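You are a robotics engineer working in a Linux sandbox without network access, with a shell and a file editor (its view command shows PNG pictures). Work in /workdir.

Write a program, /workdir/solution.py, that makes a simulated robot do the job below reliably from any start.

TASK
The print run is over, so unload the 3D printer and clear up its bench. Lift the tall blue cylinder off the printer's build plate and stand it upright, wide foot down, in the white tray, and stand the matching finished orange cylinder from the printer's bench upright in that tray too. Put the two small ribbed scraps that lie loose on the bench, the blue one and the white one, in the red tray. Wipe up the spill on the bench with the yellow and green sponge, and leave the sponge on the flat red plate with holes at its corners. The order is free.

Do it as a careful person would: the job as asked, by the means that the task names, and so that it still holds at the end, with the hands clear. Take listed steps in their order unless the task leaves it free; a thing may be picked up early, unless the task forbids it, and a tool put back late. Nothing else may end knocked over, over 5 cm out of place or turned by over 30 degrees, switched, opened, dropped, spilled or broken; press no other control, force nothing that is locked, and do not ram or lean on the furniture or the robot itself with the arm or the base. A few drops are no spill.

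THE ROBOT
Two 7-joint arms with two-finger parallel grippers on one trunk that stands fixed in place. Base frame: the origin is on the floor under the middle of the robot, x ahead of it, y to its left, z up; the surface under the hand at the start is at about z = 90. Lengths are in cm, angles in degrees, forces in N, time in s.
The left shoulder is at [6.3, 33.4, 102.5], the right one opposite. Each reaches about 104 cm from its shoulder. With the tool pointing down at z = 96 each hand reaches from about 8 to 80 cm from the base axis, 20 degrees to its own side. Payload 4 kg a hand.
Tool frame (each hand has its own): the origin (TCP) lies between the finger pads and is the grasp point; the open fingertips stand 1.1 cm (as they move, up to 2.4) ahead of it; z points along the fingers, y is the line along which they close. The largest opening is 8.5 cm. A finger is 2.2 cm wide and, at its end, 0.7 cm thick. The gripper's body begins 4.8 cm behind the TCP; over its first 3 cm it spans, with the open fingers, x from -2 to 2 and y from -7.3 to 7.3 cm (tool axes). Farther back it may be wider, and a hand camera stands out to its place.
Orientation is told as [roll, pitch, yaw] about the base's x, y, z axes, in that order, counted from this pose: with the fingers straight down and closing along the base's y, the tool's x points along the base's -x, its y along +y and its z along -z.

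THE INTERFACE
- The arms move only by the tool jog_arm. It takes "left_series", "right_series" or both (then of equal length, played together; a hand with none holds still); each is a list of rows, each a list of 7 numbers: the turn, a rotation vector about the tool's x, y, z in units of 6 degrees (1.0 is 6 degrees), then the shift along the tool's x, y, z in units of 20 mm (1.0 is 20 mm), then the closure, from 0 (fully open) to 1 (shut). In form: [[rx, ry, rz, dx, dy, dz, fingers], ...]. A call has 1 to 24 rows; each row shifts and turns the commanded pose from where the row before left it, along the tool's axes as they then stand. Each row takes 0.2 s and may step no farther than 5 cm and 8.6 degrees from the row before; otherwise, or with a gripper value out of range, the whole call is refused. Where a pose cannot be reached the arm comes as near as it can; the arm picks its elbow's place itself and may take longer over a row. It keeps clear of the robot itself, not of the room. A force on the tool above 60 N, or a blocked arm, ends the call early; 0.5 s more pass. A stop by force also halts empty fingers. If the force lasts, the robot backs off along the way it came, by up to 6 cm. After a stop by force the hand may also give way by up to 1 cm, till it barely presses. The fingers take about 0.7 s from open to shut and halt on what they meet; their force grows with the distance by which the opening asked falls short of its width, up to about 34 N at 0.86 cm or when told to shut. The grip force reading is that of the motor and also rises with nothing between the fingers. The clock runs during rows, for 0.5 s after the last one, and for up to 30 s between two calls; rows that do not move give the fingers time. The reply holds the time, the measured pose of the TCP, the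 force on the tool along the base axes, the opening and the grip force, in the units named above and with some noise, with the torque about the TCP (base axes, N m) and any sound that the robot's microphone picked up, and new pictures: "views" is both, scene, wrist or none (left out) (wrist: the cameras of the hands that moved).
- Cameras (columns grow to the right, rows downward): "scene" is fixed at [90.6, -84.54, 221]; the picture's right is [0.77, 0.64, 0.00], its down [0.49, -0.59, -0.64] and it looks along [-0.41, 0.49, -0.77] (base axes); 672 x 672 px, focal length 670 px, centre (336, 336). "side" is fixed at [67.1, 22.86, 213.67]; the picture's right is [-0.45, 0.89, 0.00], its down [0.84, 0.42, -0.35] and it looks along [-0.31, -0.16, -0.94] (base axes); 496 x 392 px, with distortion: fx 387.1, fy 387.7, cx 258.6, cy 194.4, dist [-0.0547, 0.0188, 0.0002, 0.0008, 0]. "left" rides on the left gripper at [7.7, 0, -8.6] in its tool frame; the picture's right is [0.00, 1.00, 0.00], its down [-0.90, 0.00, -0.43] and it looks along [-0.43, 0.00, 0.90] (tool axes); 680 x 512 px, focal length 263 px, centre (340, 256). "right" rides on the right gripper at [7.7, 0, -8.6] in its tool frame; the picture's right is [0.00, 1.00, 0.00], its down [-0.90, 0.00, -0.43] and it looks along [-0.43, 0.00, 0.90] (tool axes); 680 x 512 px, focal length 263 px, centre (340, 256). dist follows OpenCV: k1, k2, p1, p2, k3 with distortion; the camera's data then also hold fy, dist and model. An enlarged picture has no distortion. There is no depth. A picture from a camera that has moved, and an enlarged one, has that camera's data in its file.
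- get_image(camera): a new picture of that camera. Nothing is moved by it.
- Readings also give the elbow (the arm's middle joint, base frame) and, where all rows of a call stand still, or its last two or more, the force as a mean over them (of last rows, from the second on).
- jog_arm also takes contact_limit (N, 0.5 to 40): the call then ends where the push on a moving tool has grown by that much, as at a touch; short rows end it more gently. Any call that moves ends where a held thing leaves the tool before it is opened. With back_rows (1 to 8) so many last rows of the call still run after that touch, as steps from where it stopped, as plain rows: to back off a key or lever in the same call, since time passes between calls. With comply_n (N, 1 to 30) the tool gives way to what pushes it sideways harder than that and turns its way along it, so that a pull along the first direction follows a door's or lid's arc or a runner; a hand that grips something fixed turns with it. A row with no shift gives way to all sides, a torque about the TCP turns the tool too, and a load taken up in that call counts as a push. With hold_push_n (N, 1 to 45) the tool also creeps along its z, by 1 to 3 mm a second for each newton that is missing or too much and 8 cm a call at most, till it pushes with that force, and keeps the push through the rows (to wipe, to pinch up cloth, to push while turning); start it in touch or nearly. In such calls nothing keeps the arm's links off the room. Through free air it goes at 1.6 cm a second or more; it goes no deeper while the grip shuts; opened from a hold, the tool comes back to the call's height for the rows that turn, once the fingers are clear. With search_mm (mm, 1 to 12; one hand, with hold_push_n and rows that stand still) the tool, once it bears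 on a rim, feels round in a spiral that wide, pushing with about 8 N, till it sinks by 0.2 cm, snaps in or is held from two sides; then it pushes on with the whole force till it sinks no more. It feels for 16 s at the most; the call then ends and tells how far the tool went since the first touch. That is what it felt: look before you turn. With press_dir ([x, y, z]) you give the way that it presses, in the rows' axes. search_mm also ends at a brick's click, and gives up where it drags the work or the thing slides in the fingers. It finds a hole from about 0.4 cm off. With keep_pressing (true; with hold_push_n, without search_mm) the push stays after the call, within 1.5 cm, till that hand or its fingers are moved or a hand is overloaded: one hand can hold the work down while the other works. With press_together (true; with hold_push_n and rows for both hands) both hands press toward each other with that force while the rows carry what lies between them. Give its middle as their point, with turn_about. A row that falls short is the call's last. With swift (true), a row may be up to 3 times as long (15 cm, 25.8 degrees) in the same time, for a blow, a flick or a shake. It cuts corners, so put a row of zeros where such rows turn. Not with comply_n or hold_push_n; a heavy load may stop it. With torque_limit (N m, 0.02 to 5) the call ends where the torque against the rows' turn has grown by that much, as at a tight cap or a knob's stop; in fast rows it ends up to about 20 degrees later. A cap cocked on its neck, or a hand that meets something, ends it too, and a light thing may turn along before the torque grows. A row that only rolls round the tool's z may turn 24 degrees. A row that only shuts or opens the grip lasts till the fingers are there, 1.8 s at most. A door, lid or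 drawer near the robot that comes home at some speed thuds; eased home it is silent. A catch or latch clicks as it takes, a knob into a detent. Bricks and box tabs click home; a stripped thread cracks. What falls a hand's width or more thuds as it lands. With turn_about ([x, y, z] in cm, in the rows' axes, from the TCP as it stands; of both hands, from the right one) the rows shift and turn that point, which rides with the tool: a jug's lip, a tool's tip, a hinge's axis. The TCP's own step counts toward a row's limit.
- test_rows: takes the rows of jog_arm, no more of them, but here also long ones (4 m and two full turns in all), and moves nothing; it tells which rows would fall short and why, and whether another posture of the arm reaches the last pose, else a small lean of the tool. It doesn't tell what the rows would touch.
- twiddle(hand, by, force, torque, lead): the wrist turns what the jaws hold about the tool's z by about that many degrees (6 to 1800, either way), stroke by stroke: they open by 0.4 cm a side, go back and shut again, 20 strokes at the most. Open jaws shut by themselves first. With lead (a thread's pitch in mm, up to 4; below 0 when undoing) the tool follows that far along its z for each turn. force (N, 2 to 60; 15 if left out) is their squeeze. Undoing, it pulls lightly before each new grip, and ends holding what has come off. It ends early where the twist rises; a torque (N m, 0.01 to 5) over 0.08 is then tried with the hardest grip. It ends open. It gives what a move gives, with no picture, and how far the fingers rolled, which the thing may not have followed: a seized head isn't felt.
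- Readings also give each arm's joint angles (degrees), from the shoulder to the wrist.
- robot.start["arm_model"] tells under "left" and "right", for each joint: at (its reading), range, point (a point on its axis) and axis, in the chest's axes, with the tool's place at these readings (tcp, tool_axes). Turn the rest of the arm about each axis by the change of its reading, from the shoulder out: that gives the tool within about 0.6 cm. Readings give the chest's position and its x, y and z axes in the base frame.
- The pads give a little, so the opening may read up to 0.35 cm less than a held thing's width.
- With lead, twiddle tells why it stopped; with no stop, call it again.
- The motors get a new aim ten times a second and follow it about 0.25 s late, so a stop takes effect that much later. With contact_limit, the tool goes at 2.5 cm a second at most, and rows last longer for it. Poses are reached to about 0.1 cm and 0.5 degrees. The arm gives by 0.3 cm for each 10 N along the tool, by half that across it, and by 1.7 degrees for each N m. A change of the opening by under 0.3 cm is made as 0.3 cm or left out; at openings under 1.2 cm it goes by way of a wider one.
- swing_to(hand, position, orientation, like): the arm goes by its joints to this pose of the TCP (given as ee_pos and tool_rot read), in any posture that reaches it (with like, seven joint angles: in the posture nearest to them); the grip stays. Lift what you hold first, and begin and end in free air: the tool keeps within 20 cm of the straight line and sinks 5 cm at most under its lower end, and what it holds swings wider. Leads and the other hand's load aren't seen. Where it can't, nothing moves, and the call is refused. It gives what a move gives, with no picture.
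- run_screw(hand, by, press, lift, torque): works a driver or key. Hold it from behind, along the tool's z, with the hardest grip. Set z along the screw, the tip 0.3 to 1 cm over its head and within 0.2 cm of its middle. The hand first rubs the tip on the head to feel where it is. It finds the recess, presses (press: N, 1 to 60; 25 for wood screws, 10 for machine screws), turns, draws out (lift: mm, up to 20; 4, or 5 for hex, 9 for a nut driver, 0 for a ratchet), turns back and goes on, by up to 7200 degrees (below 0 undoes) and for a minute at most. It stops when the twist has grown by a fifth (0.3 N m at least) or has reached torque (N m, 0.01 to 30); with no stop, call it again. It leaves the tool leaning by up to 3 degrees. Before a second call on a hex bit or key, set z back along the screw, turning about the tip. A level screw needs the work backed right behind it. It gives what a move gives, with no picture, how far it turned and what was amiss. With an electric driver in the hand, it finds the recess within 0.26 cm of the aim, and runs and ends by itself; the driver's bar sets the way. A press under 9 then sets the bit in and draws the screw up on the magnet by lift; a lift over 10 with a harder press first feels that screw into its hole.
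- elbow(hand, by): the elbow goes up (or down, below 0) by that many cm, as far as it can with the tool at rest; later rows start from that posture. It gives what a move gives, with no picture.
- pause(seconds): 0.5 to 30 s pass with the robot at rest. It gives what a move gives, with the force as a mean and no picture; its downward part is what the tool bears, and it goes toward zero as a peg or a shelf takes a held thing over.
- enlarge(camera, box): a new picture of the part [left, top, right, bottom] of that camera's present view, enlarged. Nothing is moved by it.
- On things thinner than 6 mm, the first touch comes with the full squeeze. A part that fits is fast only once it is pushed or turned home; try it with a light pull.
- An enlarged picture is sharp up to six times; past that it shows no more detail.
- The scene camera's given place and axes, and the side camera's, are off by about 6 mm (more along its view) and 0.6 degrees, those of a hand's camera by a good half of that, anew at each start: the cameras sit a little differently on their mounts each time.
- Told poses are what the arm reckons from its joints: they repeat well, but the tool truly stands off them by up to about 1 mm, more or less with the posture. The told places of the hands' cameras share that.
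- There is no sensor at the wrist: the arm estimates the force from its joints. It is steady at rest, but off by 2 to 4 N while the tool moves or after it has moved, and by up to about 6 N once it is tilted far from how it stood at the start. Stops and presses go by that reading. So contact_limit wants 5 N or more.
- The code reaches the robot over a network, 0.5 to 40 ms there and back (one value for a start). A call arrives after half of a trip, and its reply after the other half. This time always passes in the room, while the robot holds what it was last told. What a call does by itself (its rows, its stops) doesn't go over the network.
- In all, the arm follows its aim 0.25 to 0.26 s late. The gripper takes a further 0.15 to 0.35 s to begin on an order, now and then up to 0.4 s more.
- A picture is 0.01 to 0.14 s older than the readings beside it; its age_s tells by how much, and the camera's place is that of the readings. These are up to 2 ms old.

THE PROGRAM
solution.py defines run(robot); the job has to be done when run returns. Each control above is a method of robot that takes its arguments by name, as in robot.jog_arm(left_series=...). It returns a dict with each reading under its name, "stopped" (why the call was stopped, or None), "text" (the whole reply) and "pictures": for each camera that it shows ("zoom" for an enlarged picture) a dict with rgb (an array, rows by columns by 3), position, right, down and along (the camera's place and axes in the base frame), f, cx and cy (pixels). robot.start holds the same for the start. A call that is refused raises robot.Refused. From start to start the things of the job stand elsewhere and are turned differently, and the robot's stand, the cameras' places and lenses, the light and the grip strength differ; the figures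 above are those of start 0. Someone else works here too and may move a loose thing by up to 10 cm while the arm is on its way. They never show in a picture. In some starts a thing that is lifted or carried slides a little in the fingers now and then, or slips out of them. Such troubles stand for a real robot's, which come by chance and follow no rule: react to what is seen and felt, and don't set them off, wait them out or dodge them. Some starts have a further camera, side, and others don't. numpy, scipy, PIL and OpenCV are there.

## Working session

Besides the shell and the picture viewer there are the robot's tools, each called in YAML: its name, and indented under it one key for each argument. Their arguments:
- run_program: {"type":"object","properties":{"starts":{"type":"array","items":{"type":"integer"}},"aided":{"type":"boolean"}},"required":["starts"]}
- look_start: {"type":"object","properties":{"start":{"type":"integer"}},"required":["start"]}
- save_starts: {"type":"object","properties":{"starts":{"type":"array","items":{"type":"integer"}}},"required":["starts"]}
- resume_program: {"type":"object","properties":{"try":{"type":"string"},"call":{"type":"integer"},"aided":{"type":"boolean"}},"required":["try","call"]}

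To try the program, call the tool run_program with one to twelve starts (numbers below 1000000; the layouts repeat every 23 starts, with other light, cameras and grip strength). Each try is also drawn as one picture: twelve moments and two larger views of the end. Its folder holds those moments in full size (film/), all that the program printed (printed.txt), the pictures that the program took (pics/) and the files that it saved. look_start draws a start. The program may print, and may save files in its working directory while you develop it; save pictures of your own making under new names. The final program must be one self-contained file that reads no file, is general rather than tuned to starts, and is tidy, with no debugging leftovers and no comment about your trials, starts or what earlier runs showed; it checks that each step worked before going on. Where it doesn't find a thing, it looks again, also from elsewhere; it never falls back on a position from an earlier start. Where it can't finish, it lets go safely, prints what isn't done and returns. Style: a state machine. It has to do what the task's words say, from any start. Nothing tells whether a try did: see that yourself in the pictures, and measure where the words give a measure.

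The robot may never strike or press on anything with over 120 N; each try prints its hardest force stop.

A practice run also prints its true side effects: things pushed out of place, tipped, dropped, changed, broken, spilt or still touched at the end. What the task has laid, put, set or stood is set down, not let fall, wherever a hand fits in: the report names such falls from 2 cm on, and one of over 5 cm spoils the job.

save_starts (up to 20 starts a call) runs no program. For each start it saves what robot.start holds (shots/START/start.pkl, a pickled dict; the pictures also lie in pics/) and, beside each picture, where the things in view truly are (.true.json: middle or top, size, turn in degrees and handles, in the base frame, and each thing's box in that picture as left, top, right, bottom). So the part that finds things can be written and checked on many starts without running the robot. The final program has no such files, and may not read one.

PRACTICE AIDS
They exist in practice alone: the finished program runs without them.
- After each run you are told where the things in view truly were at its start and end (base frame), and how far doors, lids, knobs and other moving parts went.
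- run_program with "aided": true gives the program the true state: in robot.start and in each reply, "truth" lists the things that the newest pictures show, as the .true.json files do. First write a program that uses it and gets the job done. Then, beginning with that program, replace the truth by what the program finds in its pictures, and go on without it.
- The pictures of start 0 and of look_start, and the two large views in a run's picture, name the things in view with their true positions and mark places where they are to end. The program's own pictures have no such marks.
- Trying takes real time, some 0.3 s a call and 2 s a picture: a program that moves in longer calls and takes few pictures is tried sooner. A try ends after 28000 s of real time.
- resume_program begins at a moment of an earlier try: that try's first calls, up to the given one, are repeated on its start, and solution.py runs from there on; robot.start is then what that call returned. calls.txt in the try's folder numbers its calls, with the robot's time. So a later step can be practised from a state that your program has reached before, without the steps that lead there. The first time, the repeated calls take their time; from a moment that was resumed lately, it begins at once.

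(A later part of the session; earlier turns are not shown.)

```bash
cd /workdir && cat src/6_job.py
```

```text
# ---------------------------------------------------------------------------- the job

CHORES = {WHITE_SCRAP: RED_TRAY, BLUE_SCRAP: RED_TRAY, SPONGE: PLATE,
          BLUE_CYLINDER: WHITE_TRAY, ORANGE_CYLINDER: WHITE_TRAY}
MOST_TRIES, MOST_WIPES, MOST_INSPECTIONS = 9, 6, 3
LOOK_FROM = {WHITE_TRAY: 38, RED_TRAY: 32, PLATE: 31, SPONGE: 29, SPILL: 31, BLUE_SCRAP: 28, WHITE_SCRAP: 28,
             BLUE_CYLINDER: 32, ORANGE_CYLINDER: 32}
UNKNOWN_ROOM = [Block(np.array([100.0, 0.0]), 0, (48, 200), 0, 200), Block(np.array([60.0, 0.0]), 0, (45, 200), 0, 106)]


class State(Enum):
    SURVEY = auto()
    CHOOSE = auto()
    FIND = auto()
    REACH = auto()
    DRAW_OUT = auto()
    GRIP = auto()
    WIPE = auto()
    CARRY = auto()
    SET_DOWN = auto()
    CHECK = auto()
    RECOVER = auto()
    INSPECT = auto()
    FINISH = auto()
    END = auto()


class Job:
    """The state machine: each state is the method of its name, and gives the next state."""

    def __init__(self, robot):
        self.arms = [Arm(robot, hand) for hand in ("right", "left")]
        self.first_views = {arm: View(robot.start["pictures"][arm.hand], arm.tool, arm.width)
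                            for arm in self.arms if arm.hand in robot.start["pictures"]}
        self.bench = Bench()
        self.arm, self.name, self.plan = self.arms[0], None, None
        self.done, self.slipped, self.tries = set(), set(), Counter()
        self.wiped = False

    def run(self):
        state = State.SURVEY
        while state is not State.END:
            try:
                state = getattr(self, state.name.lower())()
            except Setback as setback:
                print(f"{state.name.lower()} ({self.name}): {setback}")
                state = State.END if state is State.FINISH else State.RECOVER
        self.report()

    # -- states

    def survey(self):
        """Look over the bench with both hands, find the printer, then the rest."""
        self.tries[State.SURVEY] += 1
        views = [view for arm in self.arms for view in self.look_around(arm)]
        if not self.find_the_printer(views):
            raise Setback("the printer is nowhere to be seen")
        for name in (RED_TRAY, SPONGE, PLATE, WHITE_TRAY, *CYLINDERS, SPILL, *SCRAPS):
            self.bench.locate(name, views)
        for view in views:
            self.bench.note_ground(view)
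        return State.CHOOSE

    def choose(self):
        """Take the chores in turn; one that keeps failing waits till the others have been tried."""
        waiting = [name for name in CHORES if name not in self.done and self.tries[name] < MOST_TRIES]
        if not waiting:
            return State.INSPECT
        self.name = min(waiting, key=lambda name: self.tries[name] // 3)
        return State.FIND

    def find(self):
        """Look closely at where the thing is to go, and then at the thing."""
        needs_wiping = self.name == SPONGE and not self.wiped and self.tries[SPILL] == 0
        if needs_wiping and not self.sight(SPILL):
            self.tries[SPILL] = MOST_WIPES
        for name in (CHORES[self.name], self.name):
            if not self.sight(name):
                self.tries[self.name] += 2
                raise Setback(f"the {name} is nowhere to be seen")
        fell_there = self.name in self.slipped and self.tries[self.name] < 4
        if self.in_place(self.name) and not self.wants_wiping() and not fell_there:
            self.done.add(self.name)
            return State.CHOOSE
        return State.REACH

    def reach(self):
        """Choose the arm and the grasp, and bring the hand to the start of its way in."""
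        thing = self.bench.things[self.name]
        blocks = self.bench.blocks(self.name) + [MAST]
        may_be_drawn = self.name in SCRAPS and thing.pose.origin[2] == BENCH and self.tries[State.DRAW_OUT] < 3
        least, plenty = (0.1, 0.8) if self.name in SCRAPS or self.in_printer(thing) else (0.25, 1.5)
        grasps = list(self.grasps(thing))
        options = []
        for arm in self.arms:
            for plan in distinct_plans(arm.ranked(grasps, blocks, least + 0.2 * may_be_drawn, plenty), 3):
                cost = plan.cost + self.outlook(arm.imagined(plan, thing)) + self.stretch(arm, thing.middle) / 25
                options.append((cost, arm, plan))
        for _, arm, plan in sorted(options, key=lambda option: option[0]):
            self.take_turn(arm)
            arm.fingers(plan.opening)
            if self.approach(arm, plan):
                return State.GRIP
        if may_be_drawn:
            return State.DRAW_OUT
        raise Setback("there is no clear way to grasp it")

    def draw_out(self):
        """Slide a scrap that lies too tight for a grasp into the open, under the shut fingertips."""
        self.tries[State.DRAW_OUT] += 1
        scrap, blocks = self.bench.things[self.name], self.bench.blocks(self.name) + [MAST]
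        ways = self.bench.ways_into_the_open(scrap)[:3]
        for way, arm in itertools.product(ways, sorted(self.arms, key=lambda arm: self.stretch(arm, scrap.middle))):
            for plan in itertools.islice(arm.ranked(scrap_presses(scrap, way), blocks, 0.15, 0.8), 8):
                stroke = Plan(plan.pose, -way, 0.0, 0.0)
                if arm.slack(stroke.hover) > 0 and arm.room(stroke, blocks, 0, 1) > 0.1:
                    self.take_turn(arm)
                    arm.fingers(0)
                    if self.approach(arm, plan):
                        self.drag(arm, plan, way)
                        scrap.pose = scrap.pose.shifted(way)
                        return State.FIND
        raise Setback("there is no clear way to grasp it or to draw it out")

    def grip(self):
        """Go in, watching that the thing is still there, close the fingers and lift."""
        arm, plan = self.arm, self.plan
        thing = self.bench.things[self.name]
        arm.way_out = [plan.hover]
        self.follow_thing(thing)
        if self.name in CYLINDERS:
            arm.slide(plan.pose.shifted(-6.2 * unit(plan.way_in)), contact_limit=10)
            self.follow_thing(thing)
        arm.slide(plan.pose.shifted(-1.5 * unit(plan.way_in)), contact_limit=8)
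        if arm.feel(plan.pose, 0.3, 7) > 0.35:
            raise Setback("the hand met something on its way in")
        arm.fingers(SPONGE_SQUEEZED if self.name == SPONGE else 0)
        arm.take_load(self.bench.things.pop(self.name))
        arm.held.pose.origin[1] -= self.off_centre(arm.held)
        if not self.width_fits(arm):
            raise Setback(f"the fingers closed to {arm.width} cm")
        lift = 0.8 * UP if self.in_printer(thing) else np.zeros(3)
        over_tray = self.name in SCRAPS and self.bench.things[RED_TRAY].depth_in(thing.middle) > 0
        arm.way_out = [arm.tool.shifted(lift), plan.pose.shifted(lift - (0.62 if over_tray else 1) * plan.way_in)]
        arm.back_out()
        if not self.holds(arm):
            raise Setback("it is not in the hand")
        return State.WIPE if self.wants_wiping() else State.CARRY

    def wipe(self):
        """Rub the sponge over what is left of the spill, then look whether it is gone."""
        arm, spill = self.arm, self.bench.things[SPILL]
        self.tries[SPILL] += 1
        stain = points_within(grown_outline(spill.outline, 0.7), 0.7)
        for start, end in wiping_lanes(arm, stain, self.obstacles(arm)):
            self.stroke(arm, start, end)
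        view = self.look_at([arm], spill.outline, LOOK_FROM[SPILL])
        if view is None:
            raise Setback("there is no place to see the spill from")
        self.wiped = self.is_clean(view)
        return State.WIPE if self.wants_wiping() else State.CARRY

    def carry(self):
        """Bring the thing over its place, and see that this place has not moved meanwhile."""
        arm, goal = self.arm, self.bench.things[CHORES[self.name]]
        giving_up = self.tries[self.name] >= MOST_TRIES
        if not any(self.bring_to(arm, self.ways_down(arm, only_resting)) for only_resting in (giving_up, True)):
            raise Setback("there is no clear place to set it down")
        view = self.look(arm)
        if goal.depth_in(arm.load().middle) < 0 or view.sees(goal.skin()).mean() < 0.5:
            return State.SET_DOWN
        seen = self.bench.locate(goal.name, [view])
        if seen is None and not self.sight(goal.name, [arm]):
            raise Setback(f"the {goal.name} is nowhere to be seen")
        if seen is None or moved(goal, seen) > 1.2:
            self.tries[self.name] += 0.5
            return State.CARRY
        return State.SET_DOWN

    def set_down(self):
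        """Lower the thing till it bears on what is below, let go and rise clear of it."""
        arm, plan = self.arm, self.plan
        arm.way_out = [plan.hover]
        load = Thing(self.name, plan.pose @ arm.held.pose)
        floor = self.bench.floor_at(load.middle, self.name)
        rest = plan.pose if self.name in SCRAPS else plan.pose.shifted((floor - load.skin()[:, 2].min()) * UP)
        overshoot = 0.0 if self.name in SCRAPS else 1.5
        left = arm.feel(rest.shifted(1.2 * UP), 1.0, 7)
        early = left + 1.2 if left > 0.3 else arm.feel(rest.shifted(-overshoot * UP), 0.12, 5.5) - overshoot
        if early > 1.1:
            raise Setback(f"it met something {early:.1f} cm above its place")
        self.let_go(arm, plan.opening)
        self.slipped.discard(self.name)
        return State.CHECK

    def check(self):
        """Look at what was set down."""
        if self.sight(self.name) and self.in_place(self.name) and not self.wants_wiping():
            self.done.add(self.name)
        else:
            self.tries[self.name] += 1
        return State.CHOOSE

    def recover(self):
        """After a setback: see whether the hand still holds the thing, and get back into the open."""
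        if self.name is None:
            return State.SURVEY if self.tries[State.SURVEY] < 3 else State.FINISH
        arm = self.arm
        self.tries[self.name] += 1
        if self.plan is not None:
            arm.failures.append(self.plan)
        if self.tries[self.name] > MOST_TRIES + 4:
            return State.FINISH
        if arm.held is not None and not self.holds(arm):
            lost = arm.load()
            arm.held = None
            self.slipped.add(lost.name)
            arm.fingers(CYLINDER_LET_GO if lost.name in CYLINDERS else max(arm.width, 0.5))
            self.bench.things[lost.name] = self.dropped(lost)
        way_out, arm.way_out = arm.way_out, []
        for pose in way_out:
            arm.slide(pose)
        if arm.held is None:
            return State.CHOOSE
        return State.WIPE if self.wants_wiping() else State.CARRY

    def inspect(self):
        """See that everything is still where it was put, and reopen any chore that does not hold."""
        self.tries[State.INSPECT] += 1
        before = set(self.done)
        for goal in (WHITE_TRAY, RED_TRAY, PLATE):
            names = [name for name in before if CHORES[name] == goal]
            view = self.look_closely(goal, self.arms) if names else None
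            for name in names:
                found = view is not None and self.bench.locate(name, [view]) is not None
                if not (found and self.in_place(name)):
                    self.done.discard(name)
        for spill in self.bench.known(SPILL) if self.wiped else ():
            view = self.look_at(self.arms, spill.outline, LOOK_FROM[SPILL])
            if view is not None and not self.is_clean(view):
                self.wiped = False
                self.done.discard(SPONGE)
        again = self.done != before and self.tries[State.INSPECT] < MOST_INSPECTIONS
        return State.CHOOSE if again else State.FINISH

    def finish(self):
        """Put down anything still held, and take both hands clear."""
        for arm in self.arms:
            if arm.held is not None:
                arm.feel(arm.tool.shifted((BENCH - arm.load().skin()[:, 2].min()) * UP), 0.3, 6)
                self.let_go(arm, min(arm.width + 2.5, FULLY_OPEN))
        for arm in self.arms:
            self.park(arm)
        return State.END

    def report(self):
        missing = [f"the {name} is not {'on' if goal == PLATE else 'in'} the {goal}"
                   for name, goal in CHORES.items() if name not in self.done]
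        missing += [] if self.wiped else ["the spill is not wiped up"]
        print("Not done: " + "; ".join(missing) + "." if missing else "The job is done.")

    # -- getting about

    def other(self, arm):
        return self.arms[1 - self.arms.index(arm)]

    def obstacles(self, arm):
        room = [] if PRINTER in self.bench.things else UNKNOWN_ROOM
        return self.bench.blocks() + room + self.other(arm).blocks() + [MAST]

    @staticmethod
    def stretch(arm, point):
        return float(np.linalg.norm((point - arm.shoulder)[:2]))

    def go(self, arm, pose, onward=()):
        poses = arm.route(pose, self.obstacles(arm), onward)
        if poses is not None:
            arm.travel(poses)
        return poses is not None

    def approach(self, arm, plan, by=None):
        """Take up the plan and go to the start of its way in, directly or by a straight last stretch."""
        self.plan = plan
        if by is None:
            return self.go(arm, plan.hover, [plan.pose])
        if not self.go(arm, by, [plan.hover, plan.pose]):
            return False
        arm.slide(plan.hover)
        return True

    def park(self, arm):
        """Take an empty hand out to its own side, where there is room to untwist the arm."""
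        if arm.twisted or arm.side * arm.tool.origin[1] < 50 or arm.tool.origin[2] < 120:
            twist = np.clip(arm.present_stance()[3], 35, 325)
            stances = (np.array([x, arm.side * y, 124, twist, 0, 0]) for x, y in ((23, 58), (32, 54)))
            if not any(self.go(arm, arm.pose_of(stance)) for stance in stances):
                raise Setback(f"the {arm.hand} hand cannot get out of the way")
        if arm.twisted:
            arm.untwist()

    def take_turn(self, arm):
        """Make this the working arm, with the other one out of its way."""
        for idle in self.arms:
            if idle.held is None and (idle is not arm or idle.twisted):
                self.park(idle)
        self.arm = arm

    # -- looking

    def look(self, arm):
        """A picture from the hand; what it holds is measured anew and then left out of account."""
        view = arm.look()
        if arm.held is not None:
            if arm.held.name not in SCRAPS:
                seen = find_in_hand(view, arm.load())
                if seen is not None:
                    arm.take_load(seen)
            view.hide(arm.load())
        return view

    def look_around(self, arm):
        """Pictures of the middle of the bench and of this arm's side; they also calibrate its camera."""
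        views = []
        for x, y, yaw in ((35, 14, 0), (33, 45, 45), (30, 58, 85)):
            if self.go(arm, Pose(np.array([x, arm.side * y, 125.0]), attitude(arm.side * yaw))):
                views.append(arm.look())
        if not views:
            raise Setback("the hand cannot get over the bench")
        arm.mount = mount_error(views + [view for owner, view in self.first_views.items() if owner is arm])
        for view in views:
            view.correct(arm.mount)
        return views

    def find_the_printer(self, views):
        """Find the printer's buttons, looking along the bench if need be, and then look at them closely."""
        found = self.bench.locate(PRINTER, views)
        for y in (-20, -45, -65, 10, 35):
            if found is None:
                view = self.look_at(self.arms, np.array([[62.0, y, PRINT_BUTTON[2]]]), 48, (45, 35, 55))
                found = view and self.bench.locate(PRINTER, [view])
        if found is None:
            return False
        buttons = found.pose.outward(PRINT_BUTTON + lattice([-2], (0, -6), [0]))
        view = self.look_at(self.arms, buttons, 27, (40, 30, 50))
        if view is not None:
            self.bench.locate(PRINTER, [view])
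        return True

    def look_at(self, arms, points, distance, pitches=(0, 18, -15, 35), but=None):
        """A view of the points from the nearest of these arms that can get one, or None."""
        sights = self.bench.blocks(but)
        room = self.bench.blocks() + [MAST] + ([] if PRINTER in self.bench.things else UNKNOWN_ROOM)
        for arm in sorted(arms, key=lambda arm: self.stretch(arm, points.mean(0)) - 14 * (arm is self.arm)):
            plans = arm.ranked(viewpoints(arm, points, distance, sights, pitches), room, 2.0, 3.5)
            for plan in itertools.islice(plans, 4):
                self.take_turn(arm)
                if self.approach(arm, plan):
                    return self.look(arm)
        return None

    def look_closely(self, name, arms):
        """Look at where the thing was last seen; gives the view if it shows the thing."""
        for _ in range(2):
            old = self.bench.things[name]
            if self.in_printer(old):
                view = self.look_at(arms, old.skin()[::7], 44, (62, 55, 70), but=name)
            else:
                view = self.look_at(arms, landmarks(old), LOOK_FROM[name], but=name)
            if view is None:
                return None
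            self.bench.note_moves(view, but=[name])
            new = self.bench.locate(name, [view])
            if new is None:
                return None
            self.bench.note_ground(view)
            for tray in self.bench.known(RED_TRAY):
                if name in (RED_TRAY, *SCRAPS) and tray.depth_in(new.middle) > 0:
                    self.bench.litter = find_litter(view, tray, [new] if name in SCRAPS else [])
            if np.linalg.norm(new.middle - old.middle) < 5:
                break
        return view

    def sight(self, name, arms=None):
        """Get a close look at the thing, searching the bench for it if it is not where it was."""
        arms, printer = arms or self.arms, self.bench.things[PRINTER].pose.origin
        if name == BLUE_CYLINDER and name not in self.bench.things:
            self.bench.things[name] = flat_thing(name, *printer[:2], 0, BUILD_PLATE)
        places = [thing.middle * (1, 1, 0) for thing in self.bench.known(name)]
        if places and self.look_closely(name, arms):
            return True
        grid = [printer + (x, y, 0) for x in (-25, -46) for y in (-12, 12, -38, 38, -64)]
        grid.sort(key=lambda point: np.linalg.norm(point - (places or [printer])[0]))
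        for place in [place for place in places if self.bench.in_work_area(place)] + grid:
            view = self.look_at(arms, place + lattice((-2, 2), (-2, 2), [BENCH + 0.5]), 40)
            if view is not None:
                self.bench.note_moves(view, but=[name])
                if self.bench.locate(name, [view]) and self.look_closely(name, arms):
                    return True
        return False

    def follow_thing(self, thing):
        """Look once more at the thing about to be grasped, and aim at where it is now."""
        arm, plan = self.arm, self.plan
        view, old = self.look(arm), self.bench.things[thing.name]
        blocks = self.bench.blocks(thing.name)
        in_sight = thing.name not in SCRAPS or hidden_share(view.camera.origin, landmarks(old), blocks) < 0.1
        new = self.bench.find(thing.name, [view])
        if new is None and not in_sight:
            return
        if new is None:
            raise Setback("it is no longer there")
        if self.in_printer(new):
            sight = unit((new.middle - view.camera.origin) * (1, 1, 0))
            doubt = 0.4 + 0.003 * np.linalg.norm(new.middle - view.camera.origin) ** 2
            error = np.clip((new.middle - old.middle) @ sight, -doubt, doubt) if doubt > 1.5 else 0
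            new = Thing(new.name, new.pose.shifted(-error * sight))
        if moved(old, new) > (1.3 if in_sight and not self.in_printer(new) else 2.0):
            self.bench.things[thing.name] = new
            raise Setback("it has been moved")
        aimed = Plan(plan.pose.shifted(new.middle - old.middle), plan.way_in, plan.opening, plan.cost)
        if in_sight and arm.room(aimed, blocks, 0, 1) > min(0.3, arm.room(plan, blocks, 0, 1) - 0.05):
            self.bench.things[thing.name], plan.pose = new, aimed.pose

    def is_clean(self, view):
        remains, seen = spill_remains(view, self.bench.things[SPILL])
        return seen > 0.9 and len(remains) < 2

    # -- judging

    def wants_wiping(self):
        return self.name == SPONGE and not self.wiped and self.tries[SPILL] < MOST_WIPES

    @staticmethod
    def in_printer(thing):
        return thing.name in CYLINDERS and thing.upright and thing.pose.origin[2] > BUILD_PLATE - 1

    def in_place(self, name):
        thing, goal = self.bench.things[name], self.bench.things[CHORES[name]]
        if name in CYLINDERS:
            return thing.upright and goal.depth_in(thing.pose.origin) > FOOT_RADIUS + TRAY_WALL - 0.4
        return goal.depth_in(thing.middle) > (3.0 if name == SPONGE else TRAY_WALL + 0.3)

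    @staticmethod
    def width_fits(arm):
        low, high = (4.0, 6.5) if arm.held.name == SPONGE else (2.4, 4.2) if arm.held.name in CYLINDERS else (0.6, 3.4)
        return low < arm.width < high

    def holds(self, arm):
        """Rigid things show by the opening; the sponge has to be seen between the fingers."""
        arm.read(arm.robot.pause(seconds=0.5))
        if not self.width_fits(arm) or arm.held.name != SPONGE:
            return self.width_fits(arm)
        seen = find_in_hand(arm.look(), arm.load())
        if seen is not None:
            arm.take_load(seen)
        return seen is not None

    @staticmethod
    def off_centre(held):
        """How far the fingers push the thing aside as they close on it."""
        if held.name in CYLINDERS:
            return held.pose.outward(held.pose.inward(np.zeros(3))[2] * UP)[1]
        return held.middle[1]

    def dropped(self, thing):
        """The first place to look for a thing that has left the hand."""
        return flat_thing(thing.name, *thing.middle[:2], thing.yaw, self.bench.floor_at(thing.middle, thing.name))

    # -- handling

    def grasps(self, thing):
        if thing.name in SCRAPS:
            return scrap_grasps(thing)
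        if thing.name == SPONGE:
            return sponge_grasps(thing)
        if self.in_printer(thing):
            return printer_grasps(thing, self.bench.things[PRINTER])
        return standing_cylinder_grasps(thing) if thing.upright else fallen_cylinder_grasps(thing)

    def set_downs(self, arm):
        """Ways to put the held thing in its place."""
        held, goal = arm.held, self.bench.things[CHORES[self.name]]
        if held.name in SCRAPS:
            spots = lattice(np.arange(-3.6, 3.7, 1.2), np.arange(-2.4, 2.5, 1.2), [TRAY_FLOOR])
            places = [(goal.pose.outward(spot), 0.15 * np.linalg.norm(spot)) for spot in spots]
            return scrap_set_downs(held, places, min(arm.width, 3.2) + 1.2)
        if held.name == SPONGE:
            top = goal.pose.outward(SIZE[PLATE][2] * UP)
            places = [(top, goal.yaw + half_turn + askew, abs(askew) / 5)
                      for half_turn in (0, 180) for askew in (0, 10, -10, 20, -20)]
            return upright_set_downs(held, places, 4.0, SPONGE_LET_GO)
        others = [thing for thing in self.bench.known(*CYLINDERS) if thing.name != held.name]
        return upright_set_downs(held, tray_places(goal, others), 5.0, CYLINDER_LET_GO)

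    def resting_places(self, arm):
        """Ways to put the held thing on a bare part of the bench, where it can be grasped anew."""
        goal = self.bench.things[CHORES[self.name]]
        places = [(spot, 10 + (np.linalg.norm(spot - goal.middle) + np.linalg.norm(spot - arm.tool.origin)) / 40)
                  for spot in self.bench.bare_spots(2.5 if self.name in SCRAPS else 5.5)]
        if self.name in SCRAPS:
            return scrap_set_downs(arm.held, sorted(places, key=lambda place: place[1])[:20], arm.width + 1.5)
        places = [(spot, yaw, cost) for spot, cost in places for yaw in range(0, 360, 12)]
        return upright_set_downs(arm.held, places, 5.0, SPONGE_LET_GO if self.name == SPONGE else CYLINDER_LET_GO)

    def ways_down(self, arm, only_resting=False):
        """The ways to put the held thing down, the best first."""
        plans = itertools.chain(self.resting_places(arm), () if only_resting else self.set_downs(arm))
        blocks = self.bench.blocks(self.name, *[PLATE] * (self.name == SPONGE)) + [MAST]
        return arm.ranked(plans, blocks, *((0.15, 0.8) if self.name in SCRAPS else (0.7, 2.0)))

    def outlook(self, arm):
        """The cost of all that this arm still has to do with what it holds."""
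        cost = min((plan.cost for plan in itertools.islice(self.ways_down(arm), 1)), default=50)
        if self.wants_wiping():
            places = [(self.bench.things[SPILL].middle, yaw, 0) for yaw in range(0, 360, 30)]
            cost += 20 * all(arm.slack(plan.pose) < 12 for plan in upright_set_downs(arm.held, places, 0, 0))
        return cost

    def bring_to(self, arm, plans):
        return any(self.approach(arm, plan, entry) for plan in itertools.islice(plans, 5)
                   for entry in (*self.low_entries(arm, plan), None))

    def low_entries(self, arm, plan):
        """Poses beside the tray from which a scrap comes in just over the rim, so that it can't fall far."""
        if self.name not in SCRAPS or np.linalg.norm(plan.hover.origin - arm.tool.origin) < 10:
            return []
        stretches = [Plan(plan.hover, 13 * heading(yaw), arm.width, 0.0) for yaw in range(0, 360, 20)]
        for stretch in stretches:
            stretch.cost = np.linalg.norm(stretch.hover.origin - arm.tool.origin) / 5
        return [stretch.hover for stretch in itertools.islice(arm.ranked(stretches, self.obstacles(arm), 0.6, 1.0), 3)]

    def let_go(self, arm, opening):
        """Open the fingers and rise till they are above the thing."""
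        thing = arm.load()
        arm.held = None
        arm.fingers(opening)
        self.bench.things[thing.name] = self.dropped(thing)
        rise = max(thing.skin()[:, 2].max(), BENCH + 3.5) + 3.0 - arm.tool.outward(fingertip(opening) * UP)[2]
        arm.way_out = [arm.tool.shifted(rise * UP)]
        arm.back_out()

    @staticmethod
    def drag(arm, plan, way):
        """Come down on the scrap, draw it that way under a light push, and lift off."""
        arm.way_out = [plan.hover]
        arm.slide(plan.pose.shifted(-1.0 * unit(plan.way_in)), contact_limit=8)
        if arm.feel(plan.pose.shifted(-0.5 * UP), 0.15, 5) > 1.0:
            raise Setback("the hand met something on its way in")
        arm.way_out = [plan.hover.shifted(way / 2)]
        arm.slide(arm.tool.shifted(way), 0.5, hold_push_n=5)
        arm.way_out = [arm.tool.shifted(-plan.way_in)]
        arm.back_out()

    def stroke(self, arm, start, end):
        """Press the sponge on the bench at one end of a lane, and rub to the other end and back."""
        if not self.go(arm, start.shifted(3.0 * UP)):
            return
        arm.way_out = [arm.tool]
        arm.slide(start.shifted(1.0 * UP), contact_limit=7)
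        arm.feel(start.shifted(-0.7 * UP), 0.15, 5)
        for target in (end, start):
            arm.way_out = [Pose(((start.origin + end.origin) / 2) + 3.0 * UP, start.axes)]
            level = target.shifted((arm.tool.origin[2] - target.origin[2]) * UP)
            arm.slide(level, 1.0, hold_push_n=6)
        arm.way_out = [start.shifted(3.0 * UP)]
        arm.back_out()


def run(robot):
    Job(robot).run()
```

run_program:
  starts: [17,3,10,12]

```text
start 17: the program ran to its end; ended at 439 s after 301 calls; force stops 0; side effects: none; picture: runs/020_start17/film.png
truly, at the start (base frame, cm): blue cylinder middle [83.3, 17.7, 106.1], turned -92.0 degrees; finished parts tray top [30.3, -4.7, 90.3], turned 138.0 degrees; printed cylinder middle [22.6, -38.6, 96.8], turned -96.0 degrees; support scrap middle [61.3, 7.1, 90.5], turned 140.0 degrees; scrap tray middle [43.7, 22.8, 91.7], turned 7.0 degrees; support scrap middle [29.0, -21.8, 90.5], turned 34.0 degrees; sponge middle [26.4, 45.9, 91.6]; printed base plate middle [42.7, 37.9, 90.9], turned 26.0 degrees; printer print button middle [61.9, -7.1, 105.2], slid to -0.0 (shut 0.0, open 0.2); printer heat button middle [61.9, -10.3, 105.2], slid to -0.0 (shut 0.0, open 0.2); printer home button middle [61.9, -7.1, 102.4], slid to -0.0 (shut 0.0, open 0.2); printer purge button middle [61.9, -13.5, 105.2], slid to -0.0 (shut 0.0, open 0.2); printer bed out button middle [61.9, -10.3, 102.4], slid to -0.0 (shut 0.0, open 0.2); printer stop button middle [61.9, -13.5, 102.4], slid to -0.0 (shut 0.0, open 0.2); printer unload button middle [61.9, -7.1, 99.7], slid to -0.0 (shut 0.0, open 0.2); printer load button middle [61.9, -10.3, 99.7], slid to -0.0 (shut 0.0, open 0.2)
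truly, at the end (base frame, cm): blue cylinder middle [26.2, -0.7, 97.2], turned 105.0 degrees; finished parts tray top [30.3, -4.7, 90.3], turned 138.0 degrees; printed cylinder middle [34.6, -8.1, 97.2], turned -37.0 degrees; support scrap middle [47.1, 24.2, 90.9], turned 146.0 degrees; scrap tray middle [43.7, 22.8, 91.7], turned 7.0 degrees; support scrap middle [41.7, 21.2, 90.9], turned 51.0 degrees; sponge middle [42.9, 38.0, 93.4]; printed base plate middle [42.7, 37.9, 90.9], turned 26.0 degrees
truly, parts that move: printer print button slides from 0 (shut) to 2 (open) mm: -0 at the start, -0 to -0 on the way, -0 at the end; printer heat button slides from 0 (shut) to 2 (open) mm: -0 at the start, -0 to -0 on the way, -0 at the end; printer home button slides from 0 (shut) to 2 (open) mm: -0 at the start, -0 to -0 on the way, -0 at the end; printer purge button slides from 0 (shut) to 2 (open) mm: -0 at the start, -0 to -0 on the way, -0 at the end; printer bed out button slides from 0 (shut) to 2 (open) mm: -0 at the start, -0 to -0 on the way, -0 at the end; printer stop button slides from 0 (shut) to 2 (open) mm: -0 at the start, -0 to -0 on the way, -0 at the end; printer unload button slides from 0 (shut) to 2 (open) mm: -0 at the start, -0 to -0 on the way, -0 at the end; printer load button slides from 0 (shut) to 2 (open) mm: -0 at the start, -0 to -0 on the way, -0 at the end
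draw_out (blue scrap): there is no clear way to grasp it or to draw it
draw_out (blue scrap): there is no clear way to grasp it or to draw it
draw_out (blue scrap): the arm fell short
carry (blue cylinder): stopped in row 4 (left hand): the held thing le
grip (blue cylinder): it is no longer there
The job is done.

start 3: the program ran to its end; ended at 347 s after 245 calls; force stops 0; side effects: none; picture: runs/020_start3/film.png
truly, at the start (base frame, cm): blue cylinder middle [83.3, 7.7, 106.1], turned -92.0 degrees; finished parts tray top [29.7, -14.8, 90.3], turned 74.0 degrees; printed cylinder middle [24.2, -46.2, 96.8], turned -143.0 degrees; support scrap middle [57.9, 16.1, 90.5], turned -19.0 degrees; scrap tray middle [47.3, 14.9, 91.7], turned 86.0 degrees; support scrap middle [42.8, -46.8, 90.5], turned 64.0 degrees; sponge middle [30.9, 39.3, 91.6]; printed base plate middle [44.0, 31.0, 90.9], turned -90.0 degrees; finished parts tray middle [29.7, -14.8, 91.5], turned 74.0 degrees; printer print button middle [61.9, -17.1, 105.2], slid to -0.0 (shut 0.0, open 0.2); support scrap middle [43.4, 14.6, 90.9], turned 150.0 degrees; printer heat button middle [61.9, -20.3, 105.2], slid to -0.0 (shut 0.0, open 0.2); printer home button middle [61.9, -17.1, 102.4], slid to -0.0 (shut 0.0, open 0.2); printer purge button middle [61.9, -23.5, 105.2], slid to -0.0 (shut 0.0, open 0.2); cable chain middle [65.5, 13.7, 122.9], slid to 0.0 (shut 0.0, open 5.2); printer bed out button middle [61.9, -20.3, 102.4], slid to -0.0 (shut 0.0, open 0.2)
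truly, at the end (base frame, cm): blue cylinder middle [29.4, -19.9, 97.2], turned -162.0 degrees; finished parts tray top [29.7, -14.8, 90.3], turned 74.0 degrees; printed cylinder middle [31.2, -9.4, 97.2], turned -64.0 degrees; support scrap middle [46.5, 18.6, 90.9], turned 60.0 degrees; scrap tray middle [47.3, 14.9, 91.7], turned 86.0 degrees; support scrap middle [48.6, 13.3, 90.9], turned 140.0 degrees; sponge middle [43.9, 30.9, 93.4]; printed base plate middle [44.0, 31.0, 90.9], turned -90.0 degrees
truly, parts that move: printer print button slides from 0 (shut) to 2 (open) mm: -0 at the start, -0 to -0 on the way, -0 at the end; printer heat button slides from 0 (shut) to 2 (open) mm: -0 at the start, -0 to -0 on the way, -0 at the end; printer home button slides from 0 (shut) to 2 (open) mm: -0 at the start, -0 to -0 on the way, -0 at the end; printer purge button slides from 0 (shut) to 2 (open) mm: -0 at the start, -0 to -0 on the way, -0 at the end; cable chain slides from 0 (shut) to 52 (open) mm: 0 at the start, 0 to 0 on the way, 0 at the end; printer bed out button slides from 0 (shut) to 2 (open) mm: -0 at the start, -0 to -0 on the way, -0 at the end; printer gantry slides from 0 (shut) to 162 (open) mm: 0 at the start, 0 to 0 on the way, 0 at the end; print head slides from 0 (shut) to 100 (open) mm: 0 at the start, 0 to 0 on the way, 0 at the end
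grip (white scrap): the fingers closed to 0.0 cm
The job is done.

start 10: the program ran to its end; ended at 681 s after 483 calls; force stops 0; side effects: none; picture: runs/020_start10/film.png
truly, at the start (base frame, cm): blue cylinder middle [78.3, 2.7, 106.1], turned -92.0 degrees; finished parts tray top [36.9, -21.3, 90.3], turned 1.0 degrees; printed cylinder middle [20.0, -48.1, 96.8], turned -173.0 degrees; support scrap middle [29.4, -8.1, 90.5], turned -106.0 degrees; scrap tray middle [39.9, 9.9, 91.7], turned -12.0 degrees; support scrap middle [25.2, -62.0, 90.5], turned 167.0 degrees; sponge middle [22.8, 36.6, 91.6]; printed base plate middle [37.5, 24.0, 90.9], turned -6.0 degrees; cable chain middle [60.5, 8.7, 122.9], slid to 0.0 (shut 0.0, open 5.2); support scrap middle [40.2, 13.8, 90.9], turned 52.0 degrees; support scrap middle [43.2, 5.8, 90.9], turned 98.0 degrees; printer gantry middle [67.3, 1.4, 121.9], slid to 0.0 (shut 0.0, open 16.2); printer print button middle [56.9, -22.1, 105.2], slid to -0.0 (shut 0.0, open 0.2); printer heat button middle [56.9, -25.3, 105.2], slid to -0.0 (shut 0.0, open 0.2); printer purge button middle [56.9, -28.5, 105.2], slid to -0.0 (shut 0.0, open 0.2); foam glue dabber middle [51.5, 27.5, 92.5]
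truly, at the end (base frame, cm): blue cylinder middle [42.3, -21.4, 97.2], turned -92.0 degrees; finished parts tray top [36.9, -21.3, 90.3], turned 1.0 degrees; printed cylinder middle [31.4, -21.3, 97.2], turned -103.0 degrees; support scrap middle [36.3, 10.6, 90.9], turned 180.0 degrees; scrap tray middle [39.9, 9.9, 91.7], turned -12.0 degrees; support scrap middle [40.0, 10.2, 90.9], turned -100.0 degrees; sponge middle [23.0, 19.0, 91.6]; printed base plate middle [37.5, 24.0, 90.9], turned -6.0 degrees; sanding block middle [50.5, 59.0, 91.5], turned -32.0 degrees; memory stick middle [50.0, -39.2, 93.0], turned -90.0 degrees
truly, parts that move: cable chain slides from 0 (shut) to 52 (open) mm: 0 at the start, 0 to 0 on the way, 0 at the end; printer gantry slides from 0 (shut) to 162 (open) mm: 0 at the start, 0 to 0 on the way, 0 at the end; printer print button slides from 0 (shut) to 2 (open) mm: -0 at the start, -0 to -0 on the way, -0 at the end; printer heat button slides from 0 (shut) to 2 (open) mm: -0 at the start, -0 to -0 on the way, -0 at the end; printer purge button slides from 0 (shut) to 2 (open) mm: -0 at the start, -0 to -0 on the way, -0 at the end; printer home button slides from 0 (shut) to 2 (open) mm: -0 at the start, -0 to -0 on the way, -0 at the end; print head slides from 0 (shut) to 100 (open) mm: 0 at the start, 0 to 0 on the way, 0 at the end; laptop lid turns from 0 (shut) to 135 (open) degrees: 123 at the start, 123 to 123 on the way, 123 at the end
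grip (white scrap): the fingers closed to 0.0 cm
Not done: the sponge is not on the red plate.

start 12: the program ran to its end; ended at 408 s after 282 calls; force stops 0; side effects: none; picture: runs/020_start12/film.png
truly, at the start (base frame, cm): blue cylinder middle [83.3, 7.7, 106.1], turned -92.0 degrees; finished parts tray top [39.2, -13.6, 90.3], turned -87.0 degrees; printed cylinder middle [34.5, -37.9, 96.8], turned -64.0 degrees; support scrap middle [54.8, -3.1, 90.5], turned 132.0 degrees; scrap tray middle [45.4, 16.3, 91.7], turned -174.0 degrees; support scrap middle [27.4, -53.6, 90.5], turned 122.0 degrees; sponge middle [28.9, 37.4, 91.6]; printed base plate middle [42.4, 35.8, 90.9], turned 79.0 degrees; finished parts tray middle [39.2, -13.6, 91.5], turned -87.0 degrees; cable chain middle [65.5, 13.7, 122.9], slid to 0.0 (shut 0.0, open 5.2); support scrap middle [40.9, 19.2, 90.9], turned -64.0 degrees; support scrap middle [46.3, 12.5, 90.9], turned -110.0 degrees; printer print button middle [61.9, -17.1, 105.2], slid to -0.0 (shut 0.0, open 0.2); printer heat button middle [61.9, -20.3, 105.2], slid to -0.0 (shut 0.0, open 0.2); printer purge button middle [61.9, -23.5, 105.2], slid to -0.0 (shut 0.0, open 0.2); printer home button middle [61.9, -17.1, 102.4], slid to -0.0 (shut 0.0, open 0.2)
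truly, at the end (base frame, cm): blue cylinder middle [37.9, -18.9, 97.2], turned -106.0 degrees; finished parts tray top [39.2, -13.6, 90.3], turned -87.0 degrees; printed cylinder middle [39.0, -8.2, 97.2], turned -14.0 degrees; support scrap middle [42.2, 14.7, 90.9], turned -160.0 degrees; scrap tray middle [45.4, 16.3, 91.7], turned -174.0 degrees; support scrap middle [46.4, 17.6, 90.9], turned 70.0 degrees; sponge middle [42.4, 35.5, 93.4]; printed base plate middle [42.4, 35.8, 90.9], turned 79.0 degrees
truly, parts that move: cable chain slides from 0 (shut) to 52 (open) mm: 0 at the start, 0 to 0 on the way, 0 at the end; printer print button slides from 0 (shut) to 2 (open) mm: -0 at the start, -0 to -0 on the way, -0 at the end; printer heat button slides from 0 (shut) to 2 (open) mm: -0 at the start, -0 to -0 on the way, -0 at the end; printer purge button slides from 0 (shut) to 2 (open) mm: -0 at the start, -0 to -0 on the way, -0 at the end; printer home button slides from 0 (shut) to 2 (open) mm: -0 at the start, -0 to -0 on the way, -0 at the end; printer gantry slides from 0 (shut) to 162 (open) mm: 0 at the start, 0 to 0 on the way, 0 at the end; print head slides from 0 (shut) to 100 (open) mm: 0 at the start, 0 to 0 on the way, 0 at the end; printer bed out button slides from 0 (shut) to 2 (open) mm: -0 at the start, -0 to -0 on the way, -0 at the end
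carry (white scrap): stopped in row 24 (right hand): the held thing le
The job is done.
```

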